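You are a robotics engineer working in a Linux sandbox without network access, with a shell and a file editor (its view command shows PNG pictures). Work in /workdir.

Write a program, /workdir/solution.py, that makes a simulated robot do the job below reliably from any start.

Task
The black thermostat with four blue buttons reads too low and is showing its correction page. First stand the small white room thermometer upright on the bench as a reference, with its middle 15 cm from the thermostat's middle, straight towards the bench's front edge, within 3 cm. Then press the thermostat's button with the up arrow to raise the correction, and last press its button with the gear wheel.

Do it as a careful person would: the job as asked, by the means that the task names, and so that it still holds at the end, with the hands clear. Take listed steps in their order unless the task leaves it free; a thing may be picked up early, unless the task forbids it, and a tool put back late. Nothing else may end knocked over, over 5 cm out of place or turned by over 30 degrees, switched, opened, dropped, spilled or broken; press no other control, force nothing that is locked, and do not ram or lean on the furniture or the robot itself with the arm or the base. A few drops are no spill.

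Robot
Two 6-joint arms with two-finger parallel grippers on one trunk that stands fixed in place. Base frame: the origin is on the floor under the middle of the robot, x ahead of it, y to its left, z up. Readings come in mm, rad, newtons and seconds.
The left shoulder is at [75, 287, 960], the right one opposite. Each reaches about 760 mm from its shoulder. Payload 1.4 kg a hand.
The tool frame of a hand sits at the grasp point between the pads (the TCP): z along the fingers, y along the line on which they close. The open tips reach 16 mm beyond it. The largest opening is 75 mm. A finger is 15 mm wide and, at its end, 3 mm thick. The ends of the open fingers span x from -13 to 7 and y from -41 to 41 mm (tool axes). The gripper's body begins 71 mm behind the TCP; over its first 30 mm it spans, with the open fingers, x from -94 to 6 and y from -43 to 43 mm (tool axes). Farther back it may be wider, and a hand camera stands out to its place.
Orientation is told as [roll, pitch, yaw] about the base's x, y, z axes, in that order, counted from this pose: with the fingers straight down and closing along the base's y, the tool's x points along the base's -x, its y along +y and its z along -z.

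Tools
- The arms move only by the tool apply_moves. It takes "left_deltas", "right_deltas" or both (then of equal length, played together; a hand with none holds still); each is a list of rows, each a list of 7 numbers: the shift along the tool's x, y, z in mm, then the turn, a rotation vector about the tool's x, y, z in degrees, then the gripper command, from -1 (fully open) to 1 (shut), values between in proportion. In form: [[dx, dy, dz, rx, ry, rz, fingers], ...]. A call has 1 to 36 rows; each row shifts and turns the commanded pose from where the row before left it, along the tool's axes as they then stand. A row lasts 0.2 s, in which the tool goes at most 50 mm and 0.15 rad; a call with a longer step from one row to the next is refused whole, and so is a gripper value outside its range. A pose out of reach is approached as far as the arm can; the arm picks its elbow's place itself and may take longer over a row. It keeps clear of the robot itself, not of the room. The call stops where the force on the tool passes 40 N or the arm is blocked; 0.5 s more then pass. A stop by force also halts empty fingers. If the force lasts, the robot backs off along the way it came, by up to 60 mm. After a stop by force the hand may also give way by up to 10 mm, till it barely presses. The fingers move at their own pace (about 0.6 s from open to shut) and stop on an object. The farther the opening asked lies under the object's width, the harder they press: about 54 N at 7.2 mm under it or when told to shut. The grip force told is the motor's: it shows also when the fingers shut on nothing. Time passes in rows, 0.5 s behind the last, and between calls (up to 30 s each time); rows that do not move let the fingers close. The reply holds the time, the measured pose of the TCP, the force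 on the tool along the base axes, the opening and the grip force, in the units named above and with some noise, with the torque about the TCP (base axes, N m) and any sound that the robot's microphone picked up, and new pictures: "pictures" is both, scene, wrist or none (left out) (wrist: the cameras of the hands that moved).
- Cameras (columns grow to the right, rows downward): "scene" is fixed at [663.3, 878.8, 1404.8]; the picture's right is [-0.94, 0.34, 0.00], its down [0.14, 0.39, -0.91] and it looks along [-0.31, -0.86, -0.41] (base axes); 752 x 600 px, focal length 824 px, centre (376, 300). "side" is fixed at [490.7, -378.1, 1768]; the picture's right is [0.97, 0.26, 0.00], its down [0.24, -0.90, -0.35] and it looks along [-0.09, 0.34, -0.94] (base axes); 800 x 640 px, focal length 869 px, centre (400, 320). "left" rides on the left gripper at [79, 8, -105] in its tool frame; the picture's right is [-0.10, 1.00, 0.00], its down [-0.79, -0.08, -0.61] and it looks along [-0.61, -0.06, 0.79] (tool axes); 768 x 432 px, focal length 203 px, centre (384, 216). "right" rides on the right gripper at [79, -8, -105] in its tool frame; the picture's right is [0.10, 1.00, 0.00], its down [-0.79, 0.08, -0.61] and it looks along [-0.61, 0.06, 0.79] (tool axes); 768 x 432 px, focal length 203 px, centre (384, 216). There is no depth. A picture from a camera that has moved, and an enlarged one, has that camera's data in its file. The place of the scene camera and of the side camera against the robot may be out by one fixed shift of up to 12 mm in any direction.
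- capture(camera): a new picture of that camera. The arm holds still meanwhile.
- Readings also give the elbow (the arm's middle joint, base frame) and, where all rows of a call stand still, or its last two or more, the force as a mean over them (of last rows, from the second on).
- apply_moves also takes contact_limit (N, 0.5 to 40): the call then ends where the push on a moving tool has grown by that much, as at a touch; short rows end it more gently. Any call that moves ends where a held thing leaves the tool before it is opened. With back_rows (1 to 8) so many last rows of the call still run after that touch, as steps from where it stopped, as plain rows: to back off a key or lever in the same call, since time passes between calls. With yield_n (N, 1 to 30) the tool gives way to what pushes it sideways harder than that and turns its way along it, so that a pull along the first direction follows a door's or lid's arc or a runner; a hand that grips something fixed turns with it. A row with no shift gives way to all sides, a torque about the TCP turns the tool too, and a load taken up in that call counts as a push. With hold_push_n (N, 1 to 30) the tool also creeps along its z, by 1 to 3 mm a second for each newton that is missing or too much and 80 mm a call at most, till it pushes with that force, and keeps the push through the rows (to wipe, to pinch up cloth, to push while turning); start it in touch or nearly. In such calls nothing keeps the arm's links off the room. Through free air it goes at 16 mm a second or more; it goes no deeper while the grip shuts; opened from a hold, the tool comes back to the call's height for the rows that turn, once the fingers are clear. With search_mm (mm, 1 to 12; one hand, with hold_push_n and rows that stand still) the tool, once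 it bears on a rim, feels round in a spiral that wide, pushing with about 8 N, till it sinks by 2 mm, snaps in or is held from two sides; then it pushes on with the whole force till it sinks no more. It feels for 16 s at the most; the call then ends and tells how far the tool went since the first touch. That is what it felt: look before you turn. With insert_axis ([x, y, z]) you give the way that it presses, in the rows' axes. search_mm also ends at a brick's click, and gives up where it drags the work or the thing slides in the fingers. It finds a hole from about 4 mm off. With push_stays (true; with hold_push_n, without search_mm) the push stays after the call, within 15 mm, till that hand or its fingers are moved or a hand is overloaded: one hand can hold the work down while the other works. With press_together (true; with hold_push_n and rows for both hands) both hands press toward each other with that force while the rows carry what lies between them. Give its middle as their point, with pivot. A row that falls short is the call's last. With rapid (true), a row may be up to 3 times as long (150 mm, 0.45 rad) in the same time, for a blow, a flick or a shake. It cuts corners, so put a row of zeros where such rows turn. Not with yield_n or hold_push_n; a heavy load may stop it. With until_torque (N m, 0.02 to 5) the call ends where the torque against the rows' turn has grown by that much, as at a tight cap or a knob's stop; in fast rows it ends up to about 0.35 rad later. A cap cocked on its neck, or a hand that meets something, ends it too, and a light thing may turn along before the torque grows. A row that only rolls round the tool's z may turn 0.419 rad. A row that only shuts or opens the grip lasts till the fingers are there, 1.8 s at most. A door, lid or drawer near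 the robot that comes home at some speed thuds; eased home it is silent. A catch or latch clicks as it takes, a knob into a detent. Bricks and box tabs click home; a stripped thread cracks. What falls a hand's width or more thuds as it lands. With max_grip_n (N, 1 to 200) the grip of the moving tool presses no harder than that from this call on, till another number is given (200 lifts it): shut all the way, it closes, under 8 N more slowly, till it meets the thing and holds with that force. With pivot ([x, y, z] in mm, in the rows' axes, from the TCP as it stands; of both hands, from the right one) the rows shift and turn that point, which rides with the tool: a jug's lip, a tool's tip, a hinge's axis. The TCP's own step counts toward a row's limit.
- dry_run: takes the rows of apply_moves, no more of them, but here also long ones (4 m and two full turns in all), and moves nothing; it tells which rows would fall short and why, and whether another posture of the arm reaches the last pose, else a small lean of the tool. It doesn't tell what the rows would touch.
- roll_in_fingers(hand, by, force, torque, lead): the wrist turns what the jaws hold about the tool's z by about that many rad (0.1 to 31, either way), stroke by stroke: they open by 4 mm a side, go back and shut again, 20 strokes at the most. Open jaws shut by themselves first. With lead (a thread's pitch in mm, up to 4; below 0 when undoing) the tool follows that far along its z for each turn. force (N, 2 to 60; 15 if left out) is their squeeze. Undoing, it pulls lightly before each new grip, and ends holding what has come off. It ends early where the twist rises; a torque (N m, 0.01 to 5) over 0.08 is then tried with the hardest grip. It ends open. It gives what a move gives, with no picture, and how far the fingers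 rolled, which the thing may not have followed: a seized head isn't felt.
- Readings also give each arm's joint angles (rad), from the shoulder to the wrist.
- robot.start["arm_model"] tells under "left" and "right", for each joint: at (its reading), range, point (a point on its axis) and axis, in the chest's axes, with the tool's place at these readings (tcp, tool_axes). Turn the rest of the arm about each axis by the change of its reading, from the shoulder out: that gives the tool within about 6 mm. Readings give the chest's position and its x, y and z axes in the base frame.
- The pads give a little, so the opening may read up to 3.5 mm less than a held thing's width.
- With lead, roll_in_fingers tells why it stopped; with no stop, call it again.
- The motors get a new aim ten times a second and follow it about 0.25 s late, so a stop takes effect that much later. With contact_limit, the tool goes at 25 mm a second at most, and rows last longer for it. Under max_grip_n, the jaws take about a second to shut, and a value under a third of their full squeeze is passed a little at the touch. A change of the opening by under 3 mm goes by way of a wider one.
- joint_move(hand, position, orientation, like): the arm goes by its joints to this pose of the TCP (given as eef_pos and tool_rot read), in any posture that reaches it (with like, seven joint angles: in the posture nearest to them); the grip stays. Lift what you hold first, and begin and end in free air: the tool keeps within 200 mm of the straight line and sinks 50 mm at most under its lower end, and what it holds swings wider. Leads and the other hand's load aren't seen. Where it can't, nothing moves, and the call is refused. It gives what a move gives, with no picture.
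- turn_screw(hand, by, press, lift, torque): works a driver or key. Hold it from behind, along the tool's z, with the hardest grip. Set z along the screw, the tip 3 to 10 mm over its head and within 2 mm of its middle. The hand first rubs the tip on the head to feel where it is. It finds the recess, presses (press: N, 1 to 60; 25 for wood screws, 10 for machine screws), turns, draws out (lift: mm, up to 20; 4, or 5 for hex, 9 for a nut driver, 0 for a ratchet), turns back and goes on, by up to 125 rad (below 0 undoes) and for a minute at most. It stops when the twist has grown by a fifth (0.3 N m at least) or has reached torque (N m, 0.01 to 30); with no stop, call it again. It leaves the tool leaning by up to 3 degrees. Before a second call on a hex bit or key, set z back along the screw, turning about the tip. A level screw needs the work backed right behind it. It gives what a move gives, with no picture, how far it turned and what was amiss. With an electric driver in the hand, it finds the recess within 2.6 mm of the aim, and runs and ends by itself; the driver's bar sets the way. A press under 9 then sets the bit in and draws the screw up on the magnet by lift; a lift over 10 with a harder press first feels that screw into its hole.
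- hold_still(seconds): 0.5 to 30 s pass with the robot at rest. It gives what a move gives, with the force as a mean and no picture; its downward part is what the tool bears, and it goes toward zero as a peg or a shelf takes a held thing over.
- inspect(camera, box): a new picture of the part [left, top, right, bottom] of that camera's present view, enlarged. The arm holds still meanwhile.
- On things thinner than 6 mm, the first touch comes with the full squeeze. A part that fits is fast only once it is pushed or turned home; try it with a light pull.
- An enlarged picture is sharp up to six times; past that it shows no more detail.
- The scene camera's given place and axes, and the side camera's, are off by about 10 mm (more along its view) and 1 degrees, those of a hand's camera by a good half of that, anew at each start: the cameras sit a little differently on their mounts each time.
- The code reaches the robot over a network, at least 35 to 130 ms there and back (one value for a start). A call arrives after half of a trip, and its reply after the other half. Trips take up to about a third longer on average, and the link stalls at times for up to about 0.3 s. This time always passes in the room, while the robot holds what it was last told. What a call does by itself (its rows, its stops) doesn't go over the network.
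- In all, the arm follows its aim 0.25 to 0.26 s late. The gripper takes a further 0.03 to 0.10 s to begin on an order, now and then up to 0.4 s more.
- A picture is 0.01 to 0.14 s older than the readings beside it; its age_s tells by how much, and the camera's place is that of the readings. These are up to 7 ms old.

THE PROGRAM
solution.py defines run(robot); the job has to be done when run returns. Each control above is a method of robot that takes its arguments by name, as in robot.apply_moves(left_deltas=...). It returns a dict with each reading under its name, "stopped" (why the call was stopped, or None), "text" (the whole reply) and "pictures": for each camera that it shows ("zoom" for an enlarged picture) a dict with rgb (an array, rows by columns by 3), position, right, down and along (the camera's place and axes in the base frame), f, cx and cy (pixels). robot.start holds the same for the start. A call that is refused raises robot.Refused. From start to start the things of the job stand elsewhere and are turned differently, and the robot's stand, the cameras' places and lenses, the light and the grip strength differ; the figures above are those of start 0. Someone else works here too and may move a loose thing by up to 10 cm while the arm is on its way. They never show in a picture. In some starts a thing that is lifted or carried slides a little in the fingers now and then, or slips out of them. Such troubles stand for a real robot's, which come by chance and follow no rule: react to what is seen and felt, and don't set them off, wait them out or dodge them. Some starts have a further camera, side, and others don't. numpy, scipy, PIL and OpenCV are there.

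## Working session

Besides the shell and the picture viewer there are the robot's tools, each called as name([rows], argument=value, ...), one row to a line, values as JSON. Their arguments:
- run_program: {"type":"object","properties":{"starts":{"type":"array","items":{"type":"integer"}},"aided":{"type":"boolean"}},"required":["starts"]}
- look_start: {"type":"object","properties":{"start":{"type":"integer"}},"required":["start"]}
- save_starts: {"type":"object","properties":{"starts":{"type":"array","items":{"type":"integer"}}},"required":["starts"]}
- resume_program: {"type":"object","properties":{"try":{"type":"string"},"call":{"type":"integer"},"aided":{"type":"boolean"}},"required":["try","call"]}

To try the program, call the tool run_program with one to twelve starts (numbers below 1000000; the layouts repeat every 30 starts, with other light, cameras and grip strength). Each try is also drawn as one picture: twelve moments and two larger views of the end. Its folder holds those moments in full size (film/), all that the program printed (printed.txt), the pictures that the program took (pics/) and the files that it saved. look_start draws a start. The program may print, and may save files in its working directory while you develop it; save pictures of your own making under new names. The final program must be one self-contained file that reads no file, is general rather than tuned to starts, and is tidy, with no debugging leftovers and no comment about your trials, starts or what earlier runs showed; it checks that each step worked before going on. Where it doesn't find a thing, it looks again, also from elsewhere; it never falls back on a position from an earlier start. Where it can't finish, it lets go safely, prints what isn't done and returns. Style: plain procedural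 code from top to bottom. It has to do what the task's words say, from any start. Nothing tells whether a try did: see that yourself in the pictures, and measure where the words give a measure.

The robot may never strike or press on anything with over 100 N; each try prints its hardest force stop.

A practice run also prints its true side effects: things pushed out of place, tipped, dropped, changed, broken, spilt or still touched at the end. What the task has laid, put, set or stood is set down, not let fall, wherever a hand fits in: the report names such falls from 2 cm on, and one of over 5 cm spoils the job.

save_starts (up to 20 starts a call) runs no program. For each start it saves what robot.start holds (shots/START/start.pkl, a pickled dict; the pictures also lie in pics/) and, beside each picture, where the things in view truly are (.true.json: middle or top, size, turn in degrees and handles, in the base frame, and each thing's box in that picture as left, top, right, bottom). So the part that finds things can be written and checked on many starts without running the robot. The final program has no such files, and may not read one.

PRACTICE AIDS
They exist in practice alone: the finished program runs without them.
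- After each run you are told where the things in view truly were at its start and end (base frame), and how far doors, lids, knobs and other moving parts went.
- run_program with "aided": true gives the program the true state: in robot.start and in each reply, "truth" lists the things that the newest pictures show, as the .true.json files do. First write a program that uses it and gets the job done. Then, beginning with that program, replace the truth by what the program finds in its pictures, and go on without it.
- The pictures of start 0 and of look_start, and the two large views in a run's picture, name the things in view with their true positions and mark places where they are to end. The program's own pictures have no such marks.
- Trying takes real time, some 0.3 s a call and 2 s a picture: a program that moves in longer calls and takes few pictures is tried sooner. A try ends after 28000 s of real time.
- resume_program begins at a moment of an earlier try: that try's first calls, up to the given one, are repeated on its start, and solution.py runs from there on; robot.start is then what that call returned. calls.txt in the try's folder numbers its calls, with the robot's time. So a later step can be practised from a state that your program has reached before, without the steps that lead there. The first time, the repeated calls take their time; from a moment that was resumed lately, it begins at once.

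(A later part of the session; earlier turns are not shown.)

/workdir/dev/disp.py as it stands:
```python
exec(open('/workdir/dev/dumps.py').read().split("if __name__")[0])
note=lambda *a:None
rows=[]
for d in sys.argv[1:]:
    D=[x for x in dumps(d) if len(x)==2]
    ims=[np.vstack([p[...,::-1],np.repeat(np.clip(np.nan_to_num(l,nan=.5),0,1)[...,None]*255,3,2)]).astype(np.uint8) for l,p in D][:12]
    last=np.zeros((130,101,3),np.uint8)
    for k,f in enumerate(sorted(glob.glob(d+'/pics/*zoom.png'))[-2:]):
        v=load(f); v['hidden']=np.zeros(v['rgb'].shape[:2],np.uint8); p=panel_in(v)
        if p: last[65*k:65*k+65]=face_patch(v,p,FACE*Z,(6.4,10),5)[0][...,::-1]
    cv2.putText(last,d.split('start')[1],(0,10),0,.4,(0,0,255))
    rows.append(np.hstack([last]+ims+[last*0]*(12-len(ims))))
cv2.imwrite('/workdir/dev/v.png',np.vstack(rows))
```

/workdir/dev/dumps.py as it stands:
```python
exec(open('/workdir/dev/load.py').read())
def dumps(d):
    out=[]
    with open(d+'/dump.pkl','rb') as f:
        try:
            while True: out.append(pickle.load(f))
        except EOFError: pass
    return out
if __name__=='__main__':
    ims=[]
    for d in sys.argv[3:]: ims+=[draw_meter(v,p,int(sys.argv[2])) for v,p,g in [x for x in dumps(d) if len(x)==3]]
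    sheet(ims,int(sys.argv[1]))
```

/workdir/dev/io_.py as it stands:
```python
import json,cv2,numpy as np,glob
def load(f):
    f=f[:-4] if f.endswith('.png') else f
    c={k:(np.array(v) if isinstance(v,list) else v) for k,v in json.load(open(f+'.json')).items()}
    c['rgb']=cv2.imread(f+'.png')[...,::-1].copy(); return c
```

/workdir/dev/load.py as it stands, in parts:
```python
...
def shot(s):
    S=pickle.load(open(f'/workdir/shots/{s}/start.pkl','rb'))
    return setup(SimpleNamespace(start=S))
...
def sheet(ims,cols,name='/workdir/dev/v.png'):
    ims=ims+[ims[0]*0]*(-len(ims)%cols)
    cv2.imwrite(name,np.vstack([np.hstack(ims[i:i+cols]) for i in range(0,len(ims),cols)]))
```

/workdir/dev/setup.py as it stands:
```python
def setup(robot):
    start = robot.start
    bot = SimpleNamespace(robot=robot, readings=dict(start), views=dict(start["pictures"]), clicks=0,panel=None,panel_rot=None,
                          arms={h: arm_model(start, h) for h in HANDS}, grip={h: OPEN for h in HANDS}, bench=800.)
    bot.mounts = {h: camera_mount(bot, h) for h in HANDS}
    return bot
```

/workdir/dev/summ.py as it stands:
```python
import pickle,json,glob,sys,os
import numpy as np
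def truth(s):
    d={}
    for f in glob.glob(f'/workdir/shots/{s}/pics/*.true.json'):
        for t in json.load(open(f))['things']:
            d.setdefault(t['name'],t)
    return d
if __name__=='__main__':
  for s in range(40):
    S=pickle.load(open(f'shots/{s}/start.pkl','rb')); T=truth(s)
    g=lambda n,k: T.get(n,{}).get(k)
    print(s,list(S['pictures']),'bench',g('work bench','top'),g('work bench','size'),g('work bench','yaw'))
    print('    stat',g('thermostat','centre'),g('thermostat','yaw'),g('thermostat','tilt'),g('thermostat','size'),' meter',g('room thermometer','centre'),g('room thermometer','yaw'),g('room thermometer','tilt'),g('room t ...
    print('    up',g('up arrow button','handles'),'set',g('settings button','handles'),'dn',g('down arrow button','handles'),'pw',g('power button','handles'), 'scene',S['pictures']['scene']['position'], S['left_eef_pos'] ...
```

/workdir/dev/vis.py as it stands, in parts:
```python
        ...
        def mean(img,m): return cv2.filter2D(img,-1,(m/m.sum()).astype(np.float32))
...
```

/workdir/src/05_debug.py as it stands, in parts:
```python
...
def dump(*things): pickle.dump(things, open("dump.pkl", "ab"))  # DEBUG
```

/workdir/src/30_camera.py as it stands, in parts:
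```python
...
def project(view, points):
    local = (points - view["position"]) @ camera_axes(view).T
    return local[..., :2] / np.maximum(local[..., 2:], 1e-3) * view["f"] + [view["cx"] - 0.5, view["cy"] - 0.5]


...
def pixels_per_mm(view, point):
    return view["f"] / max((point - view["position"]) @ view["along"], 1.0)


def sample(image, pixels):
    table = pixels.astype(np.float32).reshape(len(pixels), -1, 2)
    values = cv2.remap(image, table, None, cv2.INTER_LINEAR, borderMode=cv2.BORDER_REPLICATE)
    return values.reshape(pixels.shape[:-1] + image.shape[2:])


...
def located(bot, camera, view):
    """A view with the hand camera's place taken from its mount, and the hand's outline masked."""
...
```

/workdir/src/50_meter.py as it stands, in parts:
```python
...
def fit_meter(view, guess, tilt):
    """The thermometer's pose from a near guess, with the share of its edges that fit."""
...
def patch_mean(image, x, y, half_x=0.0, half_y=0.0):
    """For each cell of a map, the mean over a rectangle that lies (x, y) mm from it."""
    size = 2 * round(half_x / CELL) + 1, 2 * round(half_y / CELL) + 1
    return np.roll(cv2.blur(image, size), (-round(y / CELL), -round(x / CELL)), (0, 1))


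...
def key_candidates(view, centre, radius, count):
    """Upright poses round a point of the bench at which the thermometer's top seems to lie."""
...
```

run_program(starts=[19,11,15,5])

```text
start 19: the program ran to its end; ended at 265 s after 295 calls; force stops 0; side effects: none; picture: runs/011_start19/film.png
truly, at the start (base frame, mm): room thermometer middle [547.0, -27.0, 829.0], turned 51.0 degrees; work bench top [700.0, 100.0, 800.0], turned -90.0 degrees; up arrow button middle [647.0, 70.0, 855.0], slid to -0.0 (shut 0.0, open 1.0); settings button middle [647.0, 18.0, 855.0], slid to -0.0 (shut 0.0, open 1.0); unit button middle [552.0, -31.0, 858.0], slid to -0.0 (shut 0.0, open 2.0); heater lead middle [558.0, -100.0, 817.0]; down arrow button middle [632.0, 70.0, 855.0], slid to -0.0 (shut 0.0, open 1.0); power button middle [632.0, 18.0, 855.0], slid to -0.0 (shut 0.0, open 1.0); thermostat middle [639.0, 45.0, 828.0], turned -90.0 degrees; heater plug middle [633.0, -18.0, 832.0], turned 93.0 degrees; fan lock ring middle [615.0, -175.0, 808.0], turned to 360.0 degrees (shut 0.0, open 360.0); heater lock ring middle [633.0, -7.0, 832.0], turned to 0.0 degrees (shut 0.0, open 360.0); fan plug middle [616.0, -185.0, 807.0], turned 8.0 degrees
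truly, at the end (base frame, mm): room thermometer middle [488.0, 55.0, 829.0], turned 54.0 degrees; work bench top [700.0, 100.0, 800.0], turned -90.0 degrees; up arrow button middle [644.0, 72.0, 855.0], slid to -0.0 (shut 0.0, open 1.0); settings button middle [642.0, 20.0, 855.0], slid to -0.0 (shut 0.0, open 1.0); pencil middle [680.0, -512.0, 804.0], turned -4.0 degrees
truly, parts that move: up arrow button slides from 0 (shut) to 1 (open) mm: -0 at the start, -0 to -0 on the way, -0 at the end; settings button slides from 0 (shut) to 1 (open) mm: -0 at the start, -0 to -0 on the way, -0 at the end; unit button slides from 0 (shut) to 2 (open) mm: -0 at the start, -0 to -0 on the way, -0 at the end; down arrow button slides from 0 (shut) to 1 (open) mm: -0 at the start, -0 to -0 on the way, -0 at the end; power button slides from 0 (shut) to 1 (open) mm: -0 at the start, -0 to -0 on the way, -0 at the end; fan lock ring turns from 0 (shut) to 360 (open) degrees: 360 at the start, 360 to 360 on the way, 360 at the end; heater lock ring turns from 0 (shut) to 360 (open) degrees: 0 at the start, 0 to 0 on the way, 0 at the end; sensor housing slides from 0 (shut) to 0 (open) mm: 0 at the start, 0 to 0 on the way, 0 at the end
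Done.

start 11: the program ran to its end; ended at 175 s after 171 calls; force stops 0; side effects: none; picture: runs/011_start11/film.png
truly, at the start (base frame, mm): room thermometer middle [555.0, 5.0, 829.0], turned -26.0 degrees; work bench top [700.0, 150.0, 800.0], turned -90.0 degrees; up arrow button middle [697.0, 287.0, 858.0], slid to -0.0 (shut 0.0, open 1.0); fan plug middle [616.0, -136.0, 807.0], turned 11.0 degrees; fan lock ring middle [615.0, -125.0, 808.0], turned to 360.0 degrees (shut 0.0, open 360.0); pencil middle [680.0, -462.0, 804.0], turned -4.0 degrees; unit button middle [552.0, 0.0, 858.0], slid to -0.0 (shut 0.0, open 2.0); fan lead middle [732.0, -332.0, 802.0]; heater lead middle [628.0, 259.0, 806.0]; notebook middle [700.0, -590.0, 806.0], turned -84.0 degrees; down arrow button middle [682.0, 289.0, 858.0], slid to -0.0 (shut 0.0, open 1.0); heater lock ring middle [676.0, 213.0, 833.0], turned to 0.0 degrees (shut 0.0, open 360.0); heater plug middle [675.0, 202.0, 832.0], turned 110.0 degrees; thermostat middle [686.0, 264.0, 830.0], turned -95.0 degrees
truly, at the end (base frame, mm): room thermometer middle [550.0, 260.0, 831.0], turned -34.0 degrees; work bench top [700.0, 150.0, 800.0], turned -90.0 degrees; up arrow button middle [697.0, 287.0, 857.0], slid to -0.0 (shut 0.0, open 1.0); settings button middle [691.0, 236.0, 856.0], slid to -0.0 (shut 0.0, open 1.0); unit button middle [545.0, 256.0, 861.0], slid to -0.0 (shut 0.0, open 2.0); heater lead middle [627.0, 259.0, 807.0]; pencil middle [680.0, -462.0, 804.0], turned -4.0 degrees; down arrow button middle [681.0, 289.0, 858.0], slid to -0.0 (shut 0.0, open 1.0)
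truly, parts that move: up arrow button slides from 0 (shut) to 1 (open) mm: -0 at the start, -0 to -0 on the way, -0 at the end; fan lock ring turns from 0 (shut) to 360 (open) degrees: 360 at the start, 360 to 360 on the way, 360 at the end; unit button slides from 0 (shut) to 2 (open) mm: -0 at the start, -0 to -0 on the way, -0 at the end; down arrow button slides from 0 (shut) to 1 (open) mm: -0 at the start, -0 to -0 on the way, -0 at the end; heater lock ring turns from 0 (shut) to 360 (open) degrees: 0 at the start, 0 to 0 on the way, 0 at the end; settings button slides from 0 (shut) to 1 (open) mm: -0 at the start, -0 to -0 on the way, -0 at the end; power button slides from 0 (shut) to 1 (open) mm: -0 at the start, -0 to -0 on the way, -0 at the end; output socket slides from 0 (shut) to 0 (open) mm: 0 at the start, 0 to 0 on the way, 0 at the end
Done.

start 15: the program ran to its end; ended at 145 s after 111 calls; force stops 0; side effects: none; picture: runs/011_start15/film.png
truly, at the start (base frame, mm): room thermometer middle [550.0, -147.0, 829.0], turned 134.0 degrees; work bench top [700.0, 100.0, 800.0], turned -90.0 degrees; up arrow button middle [659.0, 191.0, 857.0], slid to -0.0 (shut 0.0, open 1.0); settings button middle [650.0, 141.0, 856.0], slid to -0.0 (shut 0.0, open 1.0); down arrow button middle [644.0, 194.0, 858.0], slid to -0.0 (shut 0.0, open 1.0); power button middle [635.0, 143.0, 856.0], slid to -0.0 (shut 0.0, open 1.0); heater lead middle [619.0, 195.0, 807.0]; heater lock ring middle [631.0, 119.0, 833.0], turned to 0.0 degrees (shut 0.0, open 360.0); heater plug middle [630.0, 109.0, 833.0], turned 115.0 degrees; thermostat middle [646.0, 169.0, 830.0], turned -100.0 degrees; sensor housing middle [687.0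, 163.0, 830.0], slid to 0.0 (shut 0.0, open 0.0); unit button middle [554.0, -143.0, 858.0], slid to -0.0 (shut 0.0, open 2.0); sensor cap middle [701.0, 161.0, 830.0], turned -100.0 degrees; supply lead middle [681.0, 86.0, 807.0]
truly, at the end (base frame, mm): room thermometer middle [502.0, 169.0, 829.0], turned -146.0 degrees; work bench top [700.0, 100.0, 800.0], turned -90.0 degrees; up arrow button middle [660.0, 191.0, 857.0], slid to -0.0 (shut 0.0, open 1.0); settings button middle [652.0, 141.0, 856.0], slid to -0.0 (shut 0.0, open 1.0); unit button middle [499.0, 174.0, 858.0], slid to -0.0 (shut 0.0, open 2.0); pencil middle [680.0, -512.0, 804.0], turned -4.0 degrees
truly, parts that move: up arrow button slides from 0 (shut) to 1 (open) mm: -0 at the start, -0 to -0 on the way, -0 at the end; settings button slides from 0 (shut) to 1 (open) mm: -0 at the start, -0 to -0 on the way, -0 at the end; down arrow button slides from 0 (shut) to 1 (open) mm: -0 at the start, -0 to -0 on the way, -0 at the end; power button slides from 0 (shut) to 1 (open) mm: -0 at the start, -0 to -0 on the way, -0 at the end; heater lock ring turns from 0 (shut) to 360 (open) degrees: 0 at the start, 0 to 0 on the way, 0 at the end; sensor housing slides from 0 (shut) to 0 (open) mm: 0 at the start, 0 to 0 on the way, 0 at the end; unit button slides from 0 (shut) to 2 (open) mm: -0 at the start, -0 to -0 on the way, -0 at the end; output socket slides from 0 (shut) to 0 (open) mm: 0 at the start, 0 to 0 on the way, 0 at the end
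Done.

start 5: the program ran to its end; ended at 326 s after 249 calls; force stops 0; side effects: none; picture: runs/011_start5/film.png
truly, at the start (base frame, mm): room thermometer middle [567.0, -221.0, 829.0], turned -41.0 degrees; work bench top [750.0, 100.0, 800.0], turned -90.0 degrees; up arrow button middle [669.0, 26.0, 855.0], slid to -0.0 (shut 0.0, open 1.0); settings button middle [669.0, -26.0, 855.0], slid to -0.0 (shut 0.0, open 1.0); unit button middle [563.0, -225.0, 858.0], slid to -0.0 (shut 0.0, open 2.0); down arrow button middle [654.0, 26.0, 855.0], slid to -0.0 (shut 0.0, open 1.0)
truly, at the end (base frame, mm): room thermometer middle [515.0, 12.0, 829.0], turned 20.0 degrees; work bench top [750.0, 100.0, 800.0], turned -90.0 degrees; up arrow button middle [658.0, 28.0, 855.0], slid to -0.0 (shut 0.0, open 1.0); settings button middle [658.0, -23.0, 855.0], slid to -0.0 (shut 0.0, open 1.0)
truly, parts that move: up arrow button slides from 0 (shut) to 1 (open) mm: -0 at the start, -0 to -0 on the way, -0 at the end; settings button slides from 0 (shut) to 1 (open) mm: -0 at the start, -0 to -0 on the way, -0 at the end; unit button slides from 0 (shut) to 2 (open) mm: -0 at the start, -0 to -0 on the way, -0 at the end; down arrow button slides from 0 (shut) to 1 (open) mm: -0 at the start, -0 to -0 on the way, -0 at the end; power button slides from 0 (shut) to 1 (open) mm: -0 at the start, -0 to -0 on the way, -0 at the end; heater lock ring turns from 0 (shut) to 360 (open) degrees: 0 at the start, 0 to 0 on the way, 0 at the end; fan lock ring turns from 0 (shut) to 360 (open) degrees: 360 at the start, 360 to 360 on the way, 360 at the end; sensor housing slides from 0 (shut) to 0 (open) mm: 0 at the start, 0 to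 0 on the way, 0 at the end
Done.
```

```bash
cd /workdir; python3 dev/disp.py runs/011_start{19,11,15,5}; for s in 19 5; do echo == $s; grep -E "PRESS|changed|MISS|PANEL|!!|plan" runs/011_start$s/log.txt | cut -c1-150; done; for s in 11 15; do echo == $s; grep -E "PRESS|changed|MISS|!!" runs/011_start$s/log.txt | cut -c1-150; done
```

```text
== 19
PANEL side [635.17  49.86 840.79] [-0.12  0.59  0.09] goal [484.88  50.8  783.79]
PANEL side [635.18  49.84 840.69] [-0.14  0.48  0.08] goal [484.94  50.77 783.69]
PANEL right [641.2   46.55 855.55] [-0.14  0.48  0.08] goal [490.96  47.48 798.55]
PANEL side [635.17  49.85 840.74] [-0.12  0.51  0.09] goal [484.92  50.79 783.74]
PANEL right [641.05  47.18 854.48] [-0.12  0.51  0.09] goal [490.8   48.12 797.48]
PANEL side [635.17  49.85 840.74] [-0.13  0.51  0.09] goal [484.92  50.79 783.74]
PANEL right [641.85  46.76 855.2 ] [-0.13  0.51  0.09] goal [491.6  47.7 798.2]
PANEL side [635.17  49.85 840.73] [-0.13  0.51  0.08] goal [484.92  50.78 783.73]
PANEL right [640.95  47.26 854.6 ] [-0.13  0.51  0.08] goal [490.7   48.19 797.6 ]
PANEL side [635.17  49.85 840.75] [-0.12  0.52  0.09] goal [484.92  50.79 783.75]
PANEL right [641.02  47.42 854.54] [-0.12  0.52  0.09] goal [490.76  48.36 797.54]
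PANEL side [635.17  49.85 840.72] [-0.13  0.51  0.08] goal [484.92  50.78 783.72]
PANEL right [640.86  47.67 854.74] [-0.13  0.51  0.08] goal [490.61  48.61 797.74]
PANEL side [635.17  49.85 840.73] [-0.13  0.51  0.09] goal [484.92  50.79 783.73]
PANEL right [640.92  46.93 854.85] [-0.13  0.51  0.09] goal [490.67  47.87 797.85]
PANEL side [635.17  49.85 840.74] [-0.12  0.52  0.09] goal [484.91  50.79 783.74]
PANEL right [641.11  46.98 854.63] [-0.12  0.52  0.09] goal [490.86  47.92 797.63]
PANEL side [635.17  49.85 840.72] [-0.13  0.51  0.08] goal [484.92  50.78 783.72]
PANEL right [641.23  46.45 854.91] [-0.13  0.51  0.08] goal [490.98  47.38 797.91]
MISS [ 5.14 10.42 -2.2 ]
  plan left 0.72 [0.24 0.64 0.73] 0.45 0.28 12.0
  plan right 0.63 [0.28 0.78 0.57] 0.37 0.24 8.0
PANEL side [635.19  49.81 840.56] [-0.17  0.44  0.08] goal [484.97  50.72 783.56]
PANEL left [643.58  41.28 854.08] [-0.17  0.44  0.08] goal [493.36  42.19 797.08]
  plan left 0.79 [0.24 0.64 0.73] 0.44 0.29 12.0
PANEL left [644.17  48.68 853.3 ] [-0.17  0.44  0.08] goal [493.95  49.6  796.3 ]
  !! 217.2 heard: click
PRESS up 3.0316522230717298 1
  changed 319
  plan left 0.85 [ 0.25 -0.69  0.68] 0.49 0.3 10.0
  plan right 0.59 [ 0.27 -0.74  0.62] 0.32 0.25 9.0
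  plan left 0.85 [ 0.24 -0.69  0.68] 0.49 0.3 10.0
PANEL left [642.23  38.36 855.22] [-0.17  0.44  0.08] goal [492.02  39.28 798.22]
PRESS gear 5.382336262107552 0
  changed 0
  plan left 0.82 [ 0.24 -0.69  0.68] 0.49 0.28 10.0
  plan right 0.65 [ 0.26 -0.74  0.62] 0.32 0.28 9.0
  plan left 0.82 [ 0.24 -0.69  0.68] 0.49 0.28 10.0
PANEL left [641.22  39.97 856.14] [-0.17  0.44  0.08] goal [491.    40.88 799.14]
PRESS gear 6.647852284748351 0
  changed 529
== 5
PANEL side [656.3   -4.9  851.76] [0.27 0.31 0.15] goal [506.15  -3.77 794.76]
PANEL side [656.11  -5.05 852.22] [0.21 0.34 0.13] goal [505.94  -3.95 795.22]
PANEL right [665.2    6.22 856.48] [0.21 0.34 0.13] goal [515.03   7.32 799.48]
PANEL side [655.7   -5.35 853.19] [0.03 0.48 0.07] goal [505.47  -4.34 796.19]
PANEL right [664.42   7.25 856.3 ] [0.03 0.48 0.07] goal [514.19   8.27 799.3 ]
MISS [ 7.34  2.28 -1.16]
  plan left 0.61 [0.27 0.74 0.62] 0.34 0.3 9.0
  plan right 0.62 [0.28 0.77 0.57] 0.33 0.24 8.0
PANEL side [655.76  -5.31 853.05] [0.05 0.46 0.08] goal [505.53  -4.29 796.05]
PANEL right [665.77   5.16 855.66] [0.05 0.46 0.08] goal [515.55   6.18 798.66]
  plan right 0.62 [0.28 0.77 0.57] 0.33 0.24 8.0
PANEL right [664.62   7.84 858.43] [0.05 0.46 0.08] goal [514.4    8.87 801.43]
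PRESS up 7.360840766626881 0
  changed 0
  plan left 0.62 [0.27 0.73 0.63] 0.34 0.31 9.0
  plan right 0.61 [0.28 0.77 0.57] 0.33 0.24 8.0
PANEL side [655.68  -5.32 852.52] [0.16 0.4  0.31] goal [505.47  -4.24 795.52]
PANEL left [666.16   4.99 851.46] [0.16 0.4  0.31] goal [515.96   6.07 794.46]
  plan left 0.69 [0.25 0.69 0.68] 0.39 0.26 10.0
PANEL left [671.82   6.49 846.89] [0.16 0.4  0.31] goal [521.62   7.57 789.89]
PRESS up 5.051860948022596 0
  changed 0
  plan left 0.62 [0.27 0.78 0.57] 0.28 0.32 8.0
  plan right 0.52 [0.27 0.77 0.57] 0.33 0.2 8.0
  plan left 0.62 [0.27 0.77 0.57] 0.28 0.32 8.0
PANEL left [666.77   4.95 847.38] [0.16 0.4  0.31] goal [516.57   6.03 790.38]
  !! 160.6 heard: click
PRESS up 8.559052942014333 1
  changed 338
  plan left 0.71 [ 0.41 -0.72  0.56] 0.35 0.28 8.0
  plan right 0.64 [ 0.27 -0.74  0.62] 0.35 0.25 9.0
  plan left 0.71 [ 0.41 -0.72  0.57] 0.35 0.28 8.0
PANEL left [663.08   0.76 846.27] [0.16 0.4  0.31] goal [512.88   1.84 789.27]
PRESS gear 7.742488571655845 0
  changed 0
  plan left 0.57 [ 0.27 -0.78  0.57] 0.42 0.21 8.0
  plan right 0.65 [ 0.28 -0.78  0.57] 0.31 0.31 8.0
  plan right 0.46 [ 0.4  -0.69  0.61] 0.27 0.18 9.0
  !! 194.2 right hand out of reach, approached as far as the arm can: row 2 (row 2: the arm would meet the other arm; short by 11.0 mm and 0.017 rad)
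  plan left 0.46 [ 0.38 -0.72  0.58] 0.37 0.14 7.0
  plan right 0.46 [ 0.4  -0.69  0.61] 0.27 0.18 9.0
  plan left 0.57 [ 0.27 -0.78  0.57] 0.42 0.21 8.0
PANEL left [662.77   2.02 847.64] [0.16 0.4  0.31] goal [512.57   3.1  790.64]
PRESS gear 8.366097845148389 0
  changed 0
  plan left 0.58 [ 0.27 -0.77  0.57] 0.42 0.21 8.0
  plan right 0.65 [ 0.28 -0.78  0.57] 0.31 0.3 8.0
  plan right 0.65 [ 0.24 -0.71  0.66] 0.41 0.22 10.0
  !! 222.4 right hand out of reach, approached as far as the arm can: row 32 (row 32: the arm would meet the other arm; short by 12.0 mm and 0.017 rad
  plan left 0.49 [ 0.37 -0.69  0.62] 0.41 0.11 9.0
  plan right 0.65 [ 0.24 -0.71  0.66] 0.41 0.22 10.0
  plan right 0.63 [ 0.24 -0.75  0.62] 0.37 0.24 7.0
  !! 238.8 right hand out of reach, approached as far as the arm can: row 33 (row 33: the arm would meet the other arm; short by 13.0 mm and 0.017 rad
  plan left 0.5 [0.28 0.68 0.68] 0.38 0.11 10.0
  plan right 0.63 [ 0.24 -0.75  0.62] 0.37 0.24 7.0
  plan right 0.4 [ 0.28 -0.79  0.55] 0.29 0.15 7.0
PANEL right [657.77   9.12 851.28] [0.16 0.4  0.31] goal [507.57  10.19 794.28]
PRESS gear None 0
  changed 0
  plan left 0.6 [ 0.28 -0.77  0.57] 0.43 0.23 8.0
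  plan right 0.68 [ 0.26 -0.73  0.63] 0.37 0.27 9.0
PANEL side [647.74  -1.24 853.01] [0.06 0.48 3.57] goal [497.44  -0.23 796.01]
PANEL right [656.55  11.31 856.5 ] [0.06 0.48 3.57] goal [506.25  12.33 799.5 ]
  plan right 0.66 [ 0.27 -0.73  0.62] 0.36 0.26 9.0
PANEL right [655.13   3.28 851.55] [0.06 0.48 3.57] goal [504.83   4.3  794.55]
PRESS gear 8.489472547292156 0
  changed 520
== 11
MISS [ 1.02 -4.54 -2.21]
PRESS up 7.253849919617591 0
  changed 0
PRESS up 8.006262119660702 0
  changed 301
PRESS gear 8.82317003805629 0
  changed 0
PRESS gear 5.652293279099894 0
  changed 554
== 15
MISS [ 3.99  4.55 -0.17]
  !! 114.2 heard: click
PRESS up 6.331792463269074 1
  changed 337
  !! 137.2 heard: click, click
PRESS gear 4.768625498979711 1
  changed 675
```

View /workdir/dev/v.png

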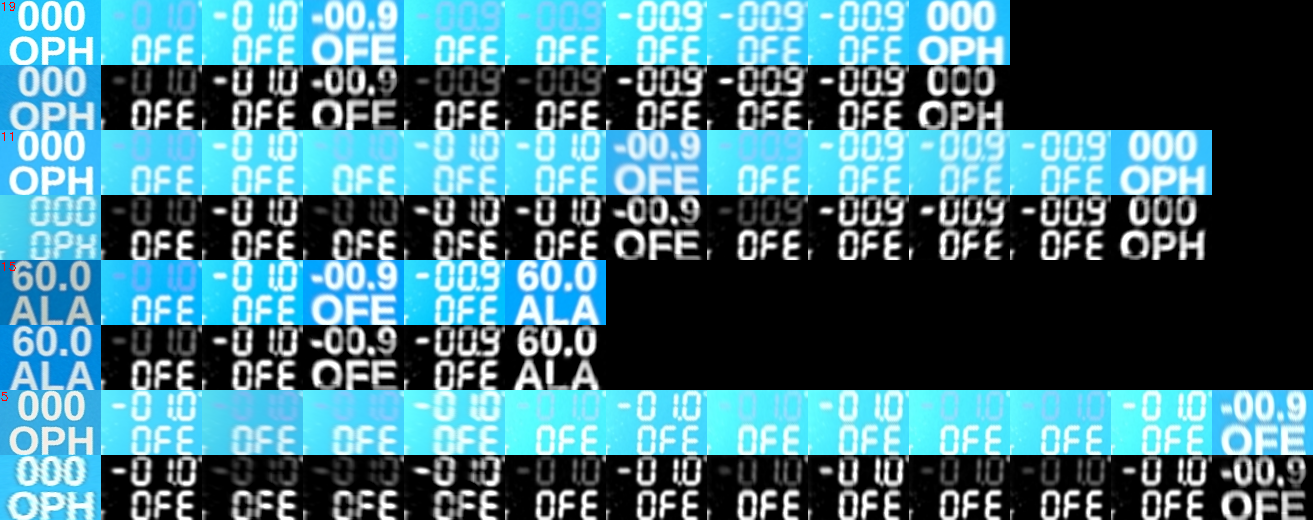

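```bash
cd /workdir; grep -v -E "^  panel|down|way|PANEL" runs/011_start19/log.txt | cut -c1-130 | head -60; echo; grep -E "off|PRESS|!!" runs/011_start15/log.txt | cut -c1-100; tail -22 runs/011_start15/calls.txt | cut -c1-220
```

```text
  meter 0.97 [1.   1.   0.87] [547.26 -26.77 780.23] [ 0.   -0.13 51.88] [np.float32(0.84)]
  carry left -0.47 [-32.  50.   0.] 0.22 14.0
  carry right 1.22 [ 0. 40.  0.] 0.35 21.0
  offset right [ 4.14 -1.38 -1.13] 0.14
  offset right [ 4.16 -1.37 -1.15] 0.14
  view right 1.0 [ 0.39  0.38 -0.84] 0.26 [450.34  58.71 975.52]
  bend right [-0.78  0.12  1.73]
  view right 1.0 [ 0.43  0.33 -0.84] 0.41 [477.21   1.75 937.73]
  meter 0.73 [0.79 0.61 0.82] [626.77  54.09 812.89] [-8.12 -1.24 92.89] [np.float32(0.48)]
  meter 0.56 [0.71 0.32 0.73] [675.2   89.89 786.37] [  0.71  -1.21 144.18] [np.float32(0.46)]
  meter 0.52 [0.67 0.41 0.6 ] [636.79 -71.51 796.4 ] [  2.75  -4.97 113.91] [np.float32(0.45)]
  view right 1.0 [ 0.37  0.42 -0.82] 0.31 [ 468.63  -53.43 1025.23]
  meter 0.42 [0.58 0.24 0.47] [615.66 -80.98 777.4 ] [3.31 3.52 5.17] [np.float32(0.52)]
  meter 0.44 [0.47 0.24 0.87] [660.76 -68.04 790.19] [  0.02   6.02 124.77] [np.float32(0.46)]
  meter 0.51 [0.63 0.37 0.56] [583.89 -69.05 804.15] [ -5.96  -2.27 172.21] [np.float32(0.45)]
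  meter 0.98 [1.   1.   0.91] [547.09 -25.93 781.83] [ 0.27 -0.23 52.03] [np.float32(0.61)]
  carry left -0.47 [-32.  50.   0.] 0.22 14.0
  carry right 1.77 [ 0. 40.  0.] 0.35 23.0
  view right 1.0 [ 0.35  0.53 -0.77] 0.36 [467.04  14.39 971.61]
  bend right [-0.8   0.05  1.82]
  meter 0.38 [0.53 0.32 0.24] [565.82  43.92 780.6 ] [ 1.58  2.19 74.54] [np.float32(0.17)]
  view right 1.0 [ 0.43  0.33 -0.84] 0.4 [477.     2.49 939.33]
  meter 0.55 [0.68 0.32 0.73] [675.8   89.16 785.21] [  0.8   -0.62 143.3 ] [np.float32(0.5)]
  meter 0.64 [0.68 0.53 0.76] [638.07  30.28 811.78] [ -4.64  -1.4  169.14] [np.float32(0.45)]
  meter 0.46 [0.42 0.38 0.64] [685.98  48.49 802.91] [ 0.33 -3.99 86.84] [np.float32(0.42)]
  view right 1.0 [ 0.37  0.43 -0.82] 0.31 [ 468.5   -52.7  1026.83]
  meter 0.75 [0.82 0.63 0.82] [651.85  82.04 782.87] [ 1.93 -0.31 87.6 ] [np.float32(0.53)]
  meter 0.4 [0.53 0.22 0.49] [617.37 -79.95 776.63] [4.21 2.76 4.52] [np.float32(0.53)]
  meter 0.4 [0.42 0.29 0.56] [713.9   54.44 789.49] [ 5.77 -1.66 18.02] [np.float32(0.47)]
  meter 0.99 [1.   1.   0.96] [547.09 -25.79 782.19] [ 0.28 -0.23 52.07] [np.float32(0.62)]
  carry left -0.47 [-32.  50.   0.] 0.22 14.0
  carry right 1.76 [ 0. 40.  0.] 0.35 22.0
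  view right 1.0 [ 0.35  0.53 -0.77] 0.36 [466.91  14.95 970.55]
  bend right [-0.85  0.17  1.67]
  meter 0.39 [0.55 0.3  0.27] [565.46  42.4  783.8 ] [ 1.33  3.37 73.94] [np.float32(0.22)]
  view right 1.0 [ 0.43  0.33 -0.84] 0.4 [476.99   2.61 939.69]
  meter 0.74 [0.92 0.57 0.71] [629.26  53.75 807.48] [-6.34  2.41 88.04] [np.float32(0.55)]
  meter 0.55 [0.58 0.38 0.78] [645.4   37.26 811.58] [ 1.44 -5.97 20.45] [np.float32(0.54)]
  meter 0.32 [0.13 0.32 0.67] [709.02  72.17 792.93] [-0.53  0.81 18.77] [np.float32(0.47)]
  view right 1.0 [ 0.37  0.43 -0.82] 0.31 [ 468.5   -52.58 1027.19]
  meter 0.4 [0.42 0.37 0.4 ] [578.19 -99.25 833.46] [-6.37  0.24 36.44] [np.float32(0.51)]
  meter 0.56 [0.42 0.62 0.69] [669.14  47.95 790.41] [ -3.48  -0.67 159.74] [np.float32(0.45)]
  meter 0.55 [0.68 0.37 0.62] [656.59  77.99 793.85] [  2.02  -4.12 153.9 ] [np.float32(0.41)]
  meter 0.97 [1.   1.   0.89] [547.07 -25.89 781.95] [ 0.29 -0.2  52.06] [np.float32(0.61)]
  carry left -0.47 [-32.  50.   0.] 0.22 14.0
  carry right 1.78 [ 0. 40.  0.] 0.35 23.0
  view right 1.0 [ 0.35  0.53 -0.77] 0.36 [467.67  14.63 971.27]
  bend right [-0.72  0.06  1.81]
  meter 0.38 [0.53 0.29 0.29] [558.6   33.83 799.07] [ 0.19 -1.66 58.32] [np.float32(0.17)]
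  view right 1.0 [ 0.43  0.33 -0.84] 0.4 [476.98   2.52 939.45]
  meter 0.55 [0.61 0.45 0.64] [666.07  40.03 788.51] [ -0.04  -8.22 168.53] [np.float32(0.52)]
  meter 0.55 [0.79 0.25 0.64] [665.93  85.38 790.22] [  1.09  -5.98 140.95] [np.float32(0.48)]
  meter 0.68 [0.76 0.57 0.71] [636.25  67.23 797.41] [ 4.75 -1.27 91.33] [np.float32(0.46)]
  view right 1.0 [ 0.37  0.43 -0.82] 0.31 [ 468.48  -52.67 1026.95]
  meter 0.64 [0.63 0.57 0.8 ] [663.45  33.61 804.5 ] [-0.68 -2.1  -0.71] [np.float32(0.53)]
  meter 0.42 [0.34 0.42 0.57] [ 574.8  -100.87  826.48] [-5.31  0.69 35.88] [np.float32(0.51)]
  meter 0.75 [0.82 0.64 0.8 ] [651.97  82.14 782.68] [ 1.92 -0.24 87.27] [np.float32(0.5)]
  meter 0.98 [1.   1.   0.93] [547.1  -25.84 782.1 ] [ 0.26 -0.23 52.05] [np.float32(0.61)]
  carry left -0.47 [-32.  50.   0.] 0.22 14.0
  carry right 1.76 [ 0. 40.  0.] 0.35 22.0

  offset right [-13.21   1.13   4.75] 0.21
  offset right [-13.21   1.13   4.75] 0.21
  offset left [-1.49  1.92 -5.79] 0.35
  offset left [-1.49  1.92 -5.79] 0.35
   off [-3.01 -9.55 52.18] [ 2.87 -0.91  3.14]
   off [ 1.63  4.3  30.65] [-0.02  0.32 -0.07]
   off [ 0.29  1.29 16.98] [ 0.02  0.2  -0.11]
   off [ 0.23  0.47 10.1 ] [ 0.02  0.2  -0.05]
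   off [-0.62 -0.14  6.33] [ 0.02  0.2  -0.05]
  !! 114.2 heard: click
PRESS up 6.331792463269074 1
   off [ 1.46  5.23 49.45] [3.63 2.1  2.01]
   off [ 0.23 -0.25 25.26] [-0.12  0.18  0.97]
   off [ 0.31 -0.03 16.46] [-0.11 -0.16 -0.23]
   off [ 0.08 -0.13 11.56] [-0.11 -0.16 -0.23]
   off [ 0.47 -0.27  9.48] [-0.11 -0.05 -0.19]
   off [-0.78 -0.17  4.77] [-0.11 -0.1  -0.24]
  !! 137.2 heard: click, click
PRESS gear 4.768625498979711 1
90 123.7 s apply_moves
91 127.7 s apply_moves
92 128.7 s apply_moves
93 128.7 s inspect
94 128.8 s inspect
95 128.9 s inspect
96 130.5 s apply_moves
97 130.6 s inspect
98 131.8 s apply_moves
99 131.8 s inspect
100 132.8 s apply_moves
101 132.8 s inspect
102 133.9 s apply_moves
103 133.9 s inspect
104 134.9 s apply_moves
105 135.0 s inspect
106 137.2 s apply_moves
107 137.2 s inspect
108 138.4 s apply_moves
109 145.0 s apply_moves
110 145.0 s inspect
111 145.1 s inspect
```

```bash
cd /workdir; ls runs/011_start19/pics/*right.png | head -12; cat dev/load.py; python3 - <<'E'
import cv2,glob,numpy as np
f=sorted(glob.glob('runs/011_start19/pics/*right.png'))
ims=[cv2.imread(x) for x in f[4:6]]
print(f[4:6])
cv2.imwrite('dev/v.png',np.hstack(ims))
E
```

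```text
runs/011_start19/pics/000_right.png
runs/011_start19/pics/018_right.png
runs/011_start19/pics/020_right.png
runs/011_start19/pics/021_right.png
runs/011_start19/pics/025_right.png
runs/011_start19/pics/030_right.png
runs/011_start19/pics/042_right.png
runs/011_start19/pics/044_right.png
runs/011_start19/pics/045_right.png
runs/011_start19/pics/048_right.png
runs/011_start19/pics/055_right.png
runs/011_start19/pics/066_right.png
import glob
for f in sorted(glob.glob('/workdir/src/*.py')): exec(open(f).read())
exec(open('/workdir/dev/setup.py').read())
import pickle,sys,time
sys.path.insert(0,'/workdir/dev')
from summ import truth
from io_ import load
np.set_printoptions(suppress=True,precision=2,linewidth=160)
def shot(s):
    S=pickle.load(open(f'/workdir/shots/{s}/start.pkl','rb'))
    return setup(SimpleNamespace(start=S))
def draw_meter(view,pose,size=200):
    c=project(view,pose.pos+pose.rot@[0,0,35]); r=55*pixels_per_mm(view,pose.pos+Z*35)
    g=np.stack(np.meshgrid(*[np.linspace(-r,r,size)]*2),-1)+c
    im=sample(view['rgb'],g).copy()
    P=meter_edges((view["position"] - pose.pos) @ pose.rot)[0]
    for p in (project(view,placed(P,pose.pos,pose.rot))-c+r)/(2*r)*(size-1): cv2.circle(im,tuple(np.round(p).astype(int).tolist()),0,(255,0,0),-1)
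    if hasattr(pose,'quality'): cv2.putText(im,f'{pose.quality:.2f} '+' '.join(f'{v:.1f}' for v in pose.shares),(2,12),0,.4,(255,255,0))
    return im[...,::-1]
def sheet(ims,cols,name='/workdir/dev/v.png'):
    ims=ims+[ims[0]*0]*(-len(ims)%cols)
    cv2.imwrite(name,np.vstack([np.hstack(ims[i:i+cols]) for i in range(0,len(ims),cols)]))
['runs/011_start19/pics/025_right.png', 'runs/011_start19/pics/030_right.png']
```

View /workdir/dev/v.png

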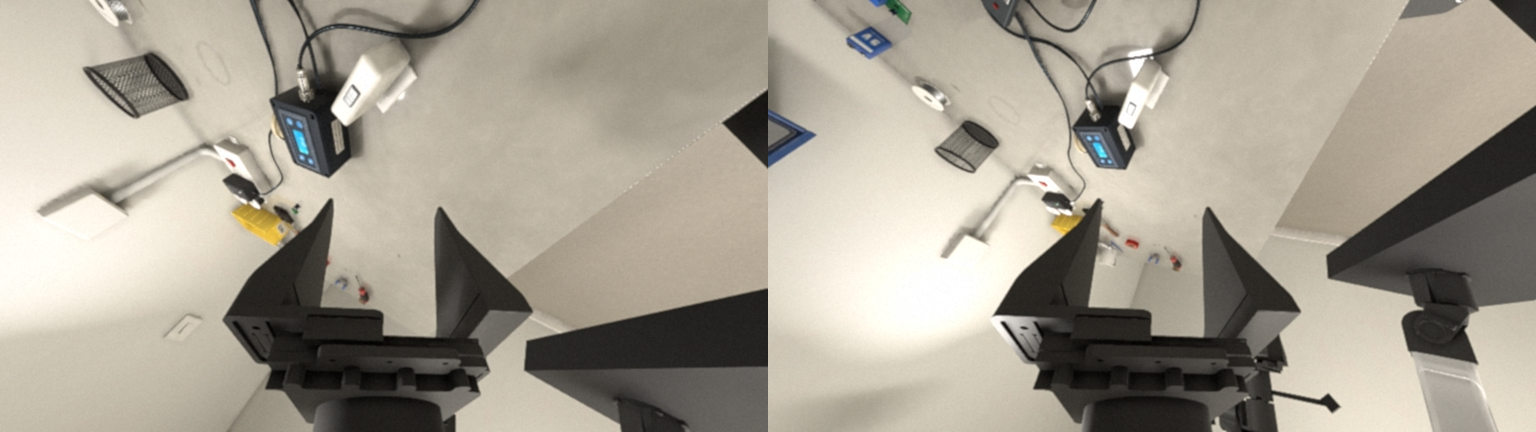

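```bash
cd /workdir; cat dev/io_.py; cat dev/t5.py; cat > dev/t7.py <<'E'
exec(open('/workdir/dev/load.py').read())
note=lambda *a:None
ims=[]
for n in (25,30,48,55):
    v=load(f'runs/011_start19/pics/{n:03d}_right.png'); v['hidden']=np.zeros(v['rgb'].shape[:2],np.uint8)
    c=key_candidates(v,np.array([547,-27,798.]),180,12)
    print(n,[(g.pos[:2].round(),round(float(g.score),2)) for g in c])
    p=project(v,np.array([552,-31,858.])); g=np.stack(np.meshgrid(*[np.linspace(-50,50,300)]*2),-1)+p
    ims.append(sample(v['rgb'],g)[...,::-1])
sheet(ims,4)
E
python3 dev/t7.py
```

```text
import json,cv2,numpy as np,glob
def load(f):
    f=f[:-4] if f.endswith('.png') else f
    c={k:(np.array(v) if isinstance(v,list) else v) for k,v in json.load(open(f+'.json')).items()}
    c['rgb']=cv2.imread(f+'.png')[...,::-1].copy(); return c
exec(open('/workdir/dev/load.py').read())
ims=[]
for s in range(40):
    bot=shot(s); m=truth(s)['room thermometer']; o=f'{s:2d}'
    for cam in('side','scene'):
        v=located(bot,cam,bot.views[cam]); t0=time.time()
        C=key_candidates(v,np.array([550,0,800.]),420,6); dt=time.time()-t0
        F=[fit_meter(v,c,0.02) for c in C]
        k=[i for i,c in enumerate(C) if np.linalg.norm(project(v,c.pos+Z*58)-project(v,m['centre']+Z*29))<38*pixels_per_mm(v,c.pos)]
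        f=max([0]+[c.score for i,c in enumerate(C) if i not in k[:1]]); fq=max([0]+[c.quality for i,c in enumerate(F) if i not in k[:1]])
        if k:
            p=F[k[0]]; ims+=[draw_meter(v,p,170)]*int(p.quality<0.85 or k[0]>0)
            o+=f' | {cam} #{k[0]} {C[k[0]].score:.2f}/{f:.2f} q{p.quality:.2f}/{fq:.2f} d{np.linalg.norm(p.pos[:2]-m["centre"][:2]):3.0f} y{(np.degrees(np.arctan2(p.rot[1,0],p.rot[0,0]))-m["yaw"]+90)%180-90:3.0f}'
        else: o+=f' | {cam} ---------------------- {f:.2f} {fq:.2f}'
    print(o)
print(dt); sheet(ims[:40],8)
25 [(array([642.,  76.]), 0.5), (array([663.,  47.]), 0.47), (array([666.,  92.]), 0.47), (array([646., -60.]), 0.45), (array([608., 142.]), 0.44), (array([555., -24.]), 0.4), (array([590., -58.]), 0.37), (array([500., -76.]), 0.35), (array([664.,  68.]), 0.34), (array([700.,  62.]), 0.31), (array([602., -76.]), 0.31), (array([550.,  20.]), 0.3)]
30 [(array([612., -86.]), 0.5), (array([597., -66.]), 0.46), (array([660., -58.]), 0.46), (array([644.,  76.]), 0.45), (array([666.,  54.]), 0.45), (array([506., -73.]), 0.43), (array([664.,  90.]), 0.42), (array([566., -80.]), 0.38), (array([660., -37.]), 0.35), (array([486., -94.]), 0.35), (array([658., -88.]), 0.34), (array([666., -18.]), 0.27)]
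48 [(array([663.,  59.]), 0.5), (array([666.,  90.]), 0.48), (array([699.,  62.]), 0.44), (array([555., -24.]), 0.43), (array([642.,  76.]), 0.4), (array([644., -64.]), 0.4), (array([600., 144.]), 0.39), (array([495., -76.]), 0.38), (array([663.,  38.]), 0.38), (array([447.,  83.]), 0.37), (array([590., -56.]), 0.33), (array([645., -42.]), 0.32)]
55 [(array([642.,  74.]), 0.52), (array([612., -86.]), 0.51), (array([666.,  53.]), 0.47), (array([660., -60.]), 0.46), (array([597., -66.]), 0.45), (array([660., -38.]), 0.45), (array([664.,  90.]), 0.43), (array([502., -80.]), 0.41), (array([555., -79.]), 0.38), (array([660., -88.]), 0.36), (array([488., -94.]), 0.35), (array([687.,  22.]), 0.34)]
```

View /workdir/dev/v.png

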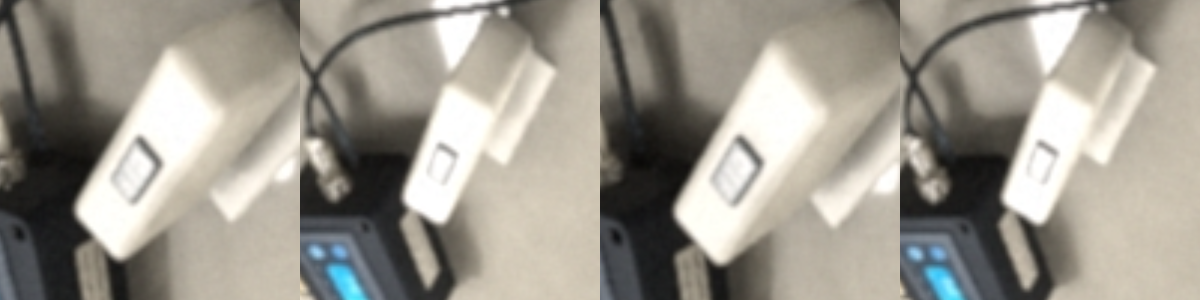

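```bash
cd /workdir; ls runs/011_start19 | head; ls runs/011_start19/pics | head -5; cat dev/summ.py | head -30; ls runs/*/pics/*_{left,right}.png | wc -l
```

```text
calls.txt
dump.pkl
film
film.png
log.txt
pics
printed.txt
solution.py
000_left.json
000_left.png
000_right.json
000_right.png
000_scene.json
import pickle,json,glob,sys,os
import numpy as np
def truth(s):
    d={}
    for f in glob.glob(f'/workdir/shots/{s}/pics/*.true.json'):
        for t in json.load(open(f))['things']:
            d.setdefault(t['name'],t)
    return d
if __name__=='__main__':
  for s in range(40):
    S=pickle.load(open(f'shots/{s}/start.pkl','rb')); T=truth(s)
    g=lambda n,k: T.get(n,{}).get(k)
    print(s,list(S['pictures']),'bench',g('work bench','top'),g('work bench','size'),g('work bench','yaw'))
    print('    stat',g('thermostat','centre'),g('thermostat','yaw'),g('thermostat','tilt'),g('thermostat','size'),' meter',g('room thermometer','centre'),g('room thermometer','yaw'),g('room thermometer','tilt'),g('room thermometer','size'))
    print('    up',g('up arrow button','handles'),'set',g('settings button','handles'),'dn',g('down arrow button','handles'),'pw',g('power button','handles'), 'scene',S['pictures']['scene']['position'], S['left_eef_pos'],S['right_eef_pos'])
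139
```

```bash
cd /workdir; cat > dev/t8.py <<'E'
exec(open('/workdir/dev/load.py').read())
import os
note=lambda *a:None
old_score=top_score
def make(ring,erode,k1,k2,cap):
    def top_score(top, key, bench_grey):
        if erode: key=cv2.erode(key,np.ones((erode,erode)))
        keys = np.array([patch_mean(key, x, y, hx, hy) for x,y,hx,hy in ring])
        whites = np.array([patch_mean(top, x, y, 4.5, 1.5) for x in (-24, 24) for y in (-4.5, 4.5)])
        rims = []
        for side in (-1, 1):
            step = np.clip(top - patch_mean(top, 0, side * 7.5), -0.1, 0.1)
            rims += [patch_mean(step, x, side * 7.5, 6, 0) for x in (-22.5, 22.5)]
            step = np.clip(top - patch_mean(top, side * 10.5, 0), -0.1, 0.1)
            rims.append(patch_mean(step, side * 27, 0, 0, 6))
        white = whites.mean(0)
        contrast = whites.min(0) - keys.max(0)
        flaws = 2 * np.ptp(whites, axis=0) + np.maximum(white - keys.min(0) - 0.8, 0) + np.maximum(bench_grey - white, 0)
        return np.minimum(k1 * contrast, np.minimum(k2 * contrast, cap) + 4 * np.mean(rims, 0) + 2 * np.min(rims, 0) - flaws)
    return top_score
R0=[(x,0,3,3) for x in(-6,0,6)]
R1=[(x,0,3,4.5) for x in(-6,0,6)]
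V={'old':old_score,'e3':make(R0,3,4,2,.4),'e3b':make(R0,3,8,4,.3),'r1e3':make(R1,3,8,4,.3),'e0':make(R1,0,12,6,.3),'e3c':make(R1,3,10,5,.2)}
items=[]
for f in sorted(glob.glob('runs/0[01][0189]*/pics/*_left.png')+glob.glob('runs/0[01][0189]*/pics/*_right.png')):
    s=int(f.split('start')[1].split('/')[0]); T=truth(s)
    if 'room thermometer' not in T or 'thermostat' not in T or '000_' in f: continue
    v=load(f); v['hidden']=np.zeros(v['rgb'].shape[:2],np.uint8)
    a=np.array(T['room thermometer']['centre'],float); b=np.array(T['thermostat']['centre'],float)-[150,0,0]; a[2]=b[2]=800
    items.append((f,v,[a,b],(a+b)/2,230))
for s in range(0,30,1):
    bot=shot(s); a=np.array(truth(s)['room thermometer']['centre'],float); a[2]=800
    for cam in('side','scene'): items.append((f'{s}{cam}',located(bot,cam,bot.views[cam]),[a],np.array([550,0,800.]),420))
part=int(sys.argv[1]); res=[]
for name,v,T,c,r in items[part::2]:
    C={}
    for k,fn in V.items():
        top_score=fn; C[k]=key_candidates(v,c,r,10)
    near=[g for k in C for g in C[k] if min(np.linalg.norm(project(v,g.pos+58*Z)-project(v,t+58*Z))/pixels_per_mm(v,t) for t in T)<42]
    seen=[];best=None
    for g in near:
        if any(np.linalg.norm(g.pos-x.pos)<3 for x in seen): continue
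        seen.append(g); p=fit_meter(v,g,.05)
        if p.quality>.8 and (best is None or p.quality>best[0]): best=(p.quality,g)
    if not best: continue
    row={}
    for k in C:
        i=[j for j,g in enumerate(C[k]) if np.linalg.norm(g.pos-best[1].pos)<8]
        row[k]=(i[0] if i else 10, float(C[k][i[0]].score) if i else 0, max([0]+[float(g.score) for j,g in enumerate(C[k]) if j not in i]))
    res.append((name,row))
pickle.dump(res,open(f'dev/t8_{part}.pkl','wb'))
E
(OMP_NUM_THREADS=1 python3 dev/t8.py 0 & OMP_NUM_THREADS=1 python3 dev/t8.py 1; wait); python3 - <<'E'
import pickle,numpy as np
R=pickle.load(open('/workdir/dev/t8_0.pkl','rb'))+pickle.load(open('/workdir/dev/t8_1.pkl','rb'))
for grp in('runs','side','scene'):
    G=[r for n,r in R if grp in n]; print(grp,len(G))
    for k in G[0]:
        a=np.array([r[k] for r in G]); print('  ',k,'rank0',(a[:,0]==0).sum(),'<3',(a[:,0]<3).sum(),'<6',(a[:,0]<6).sum(),'true',np.percentile(a[:,1],[5,25,50]).round(2),'false',np.percentile(a[:,2],[50,95,100]).round(2))
E
```

```text
runs 58
   old rank0 23 <3 24 <6 26 true [0.  0.  0.4] false [0.52 0.62 0.66]
   e3 rank0 35 <3 45 <6 53 true [0.   0.49 0.77] false [0.57 0.63 0.69]
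   e3b rank0 58 <3 58 <6 58 true [0.71 0.84 0.86] false [0.48 0.54 0.63]
   r1e3 rank0 58 <3 58 <6 58 true [0.71 0.85 0.87] false [0.48 0.54 0.63]
   e0 rank0 56 <3 57 <6 58 true [0.51 0.65 0.76] false [0.48 0.53 0.63]
   e3c rank0 58 <3 58 <6 58 true [0.67 0.76 0.78] false [0.38 0.44 0.53]
side 28
   old rank0 28 <3 28 <6 28 true [0.89 0.93 0.95] false [0.62 0.75 0.79]
   e3 rank0 28 <3 28 <6 28 true [0.92 0.94 0.97] false [0.64 0.76 0.82]
   e3b rank0 28 <3 28 <6 28 true [0.82 0.84 0.87] false [0.57 0.67 0.74]
   r1e3 rank0 28 <3 28 <6 28 true [0.82 0.84 0.87] false [0.58 0.68 0.74]
   e0 rank0 28 <3 28 <6 28 true [0.82 0.84 0.87] false [0.58 0.67 0.73]
   e3c rank0 28 <3 28 <6 28 true [0.72 0.74 0.77] false [0.48 0.59 0.64]
scene 28
   old rank0 28 <3 28 <6 28 true [0.79 0.93 0.95] false [0.56 0.73 0.74]
   e3 rank0 27 <3 27 <6 27 true [0.77 0.92 0.95] false [0.54 0.65 0.81]
   e3b rank0 27 <3 27 <6 27 true [0.67 0.82 0.85] false [0.47 0.58 0.71]
   r1e3 rank0 27 <3 27 <6 28 true [0.67 0.81 0.85] false [0.48 0.58 0.71]
   e0 rank0 28 <3 28 <6 28 true [0.71 0.83 0.85] false [0.51 0.68 0.71]
   e3c rank0 27 <3 27 <6 27 true [0.57 0.71 0.75] false [0.4  0.48 0.61]
```

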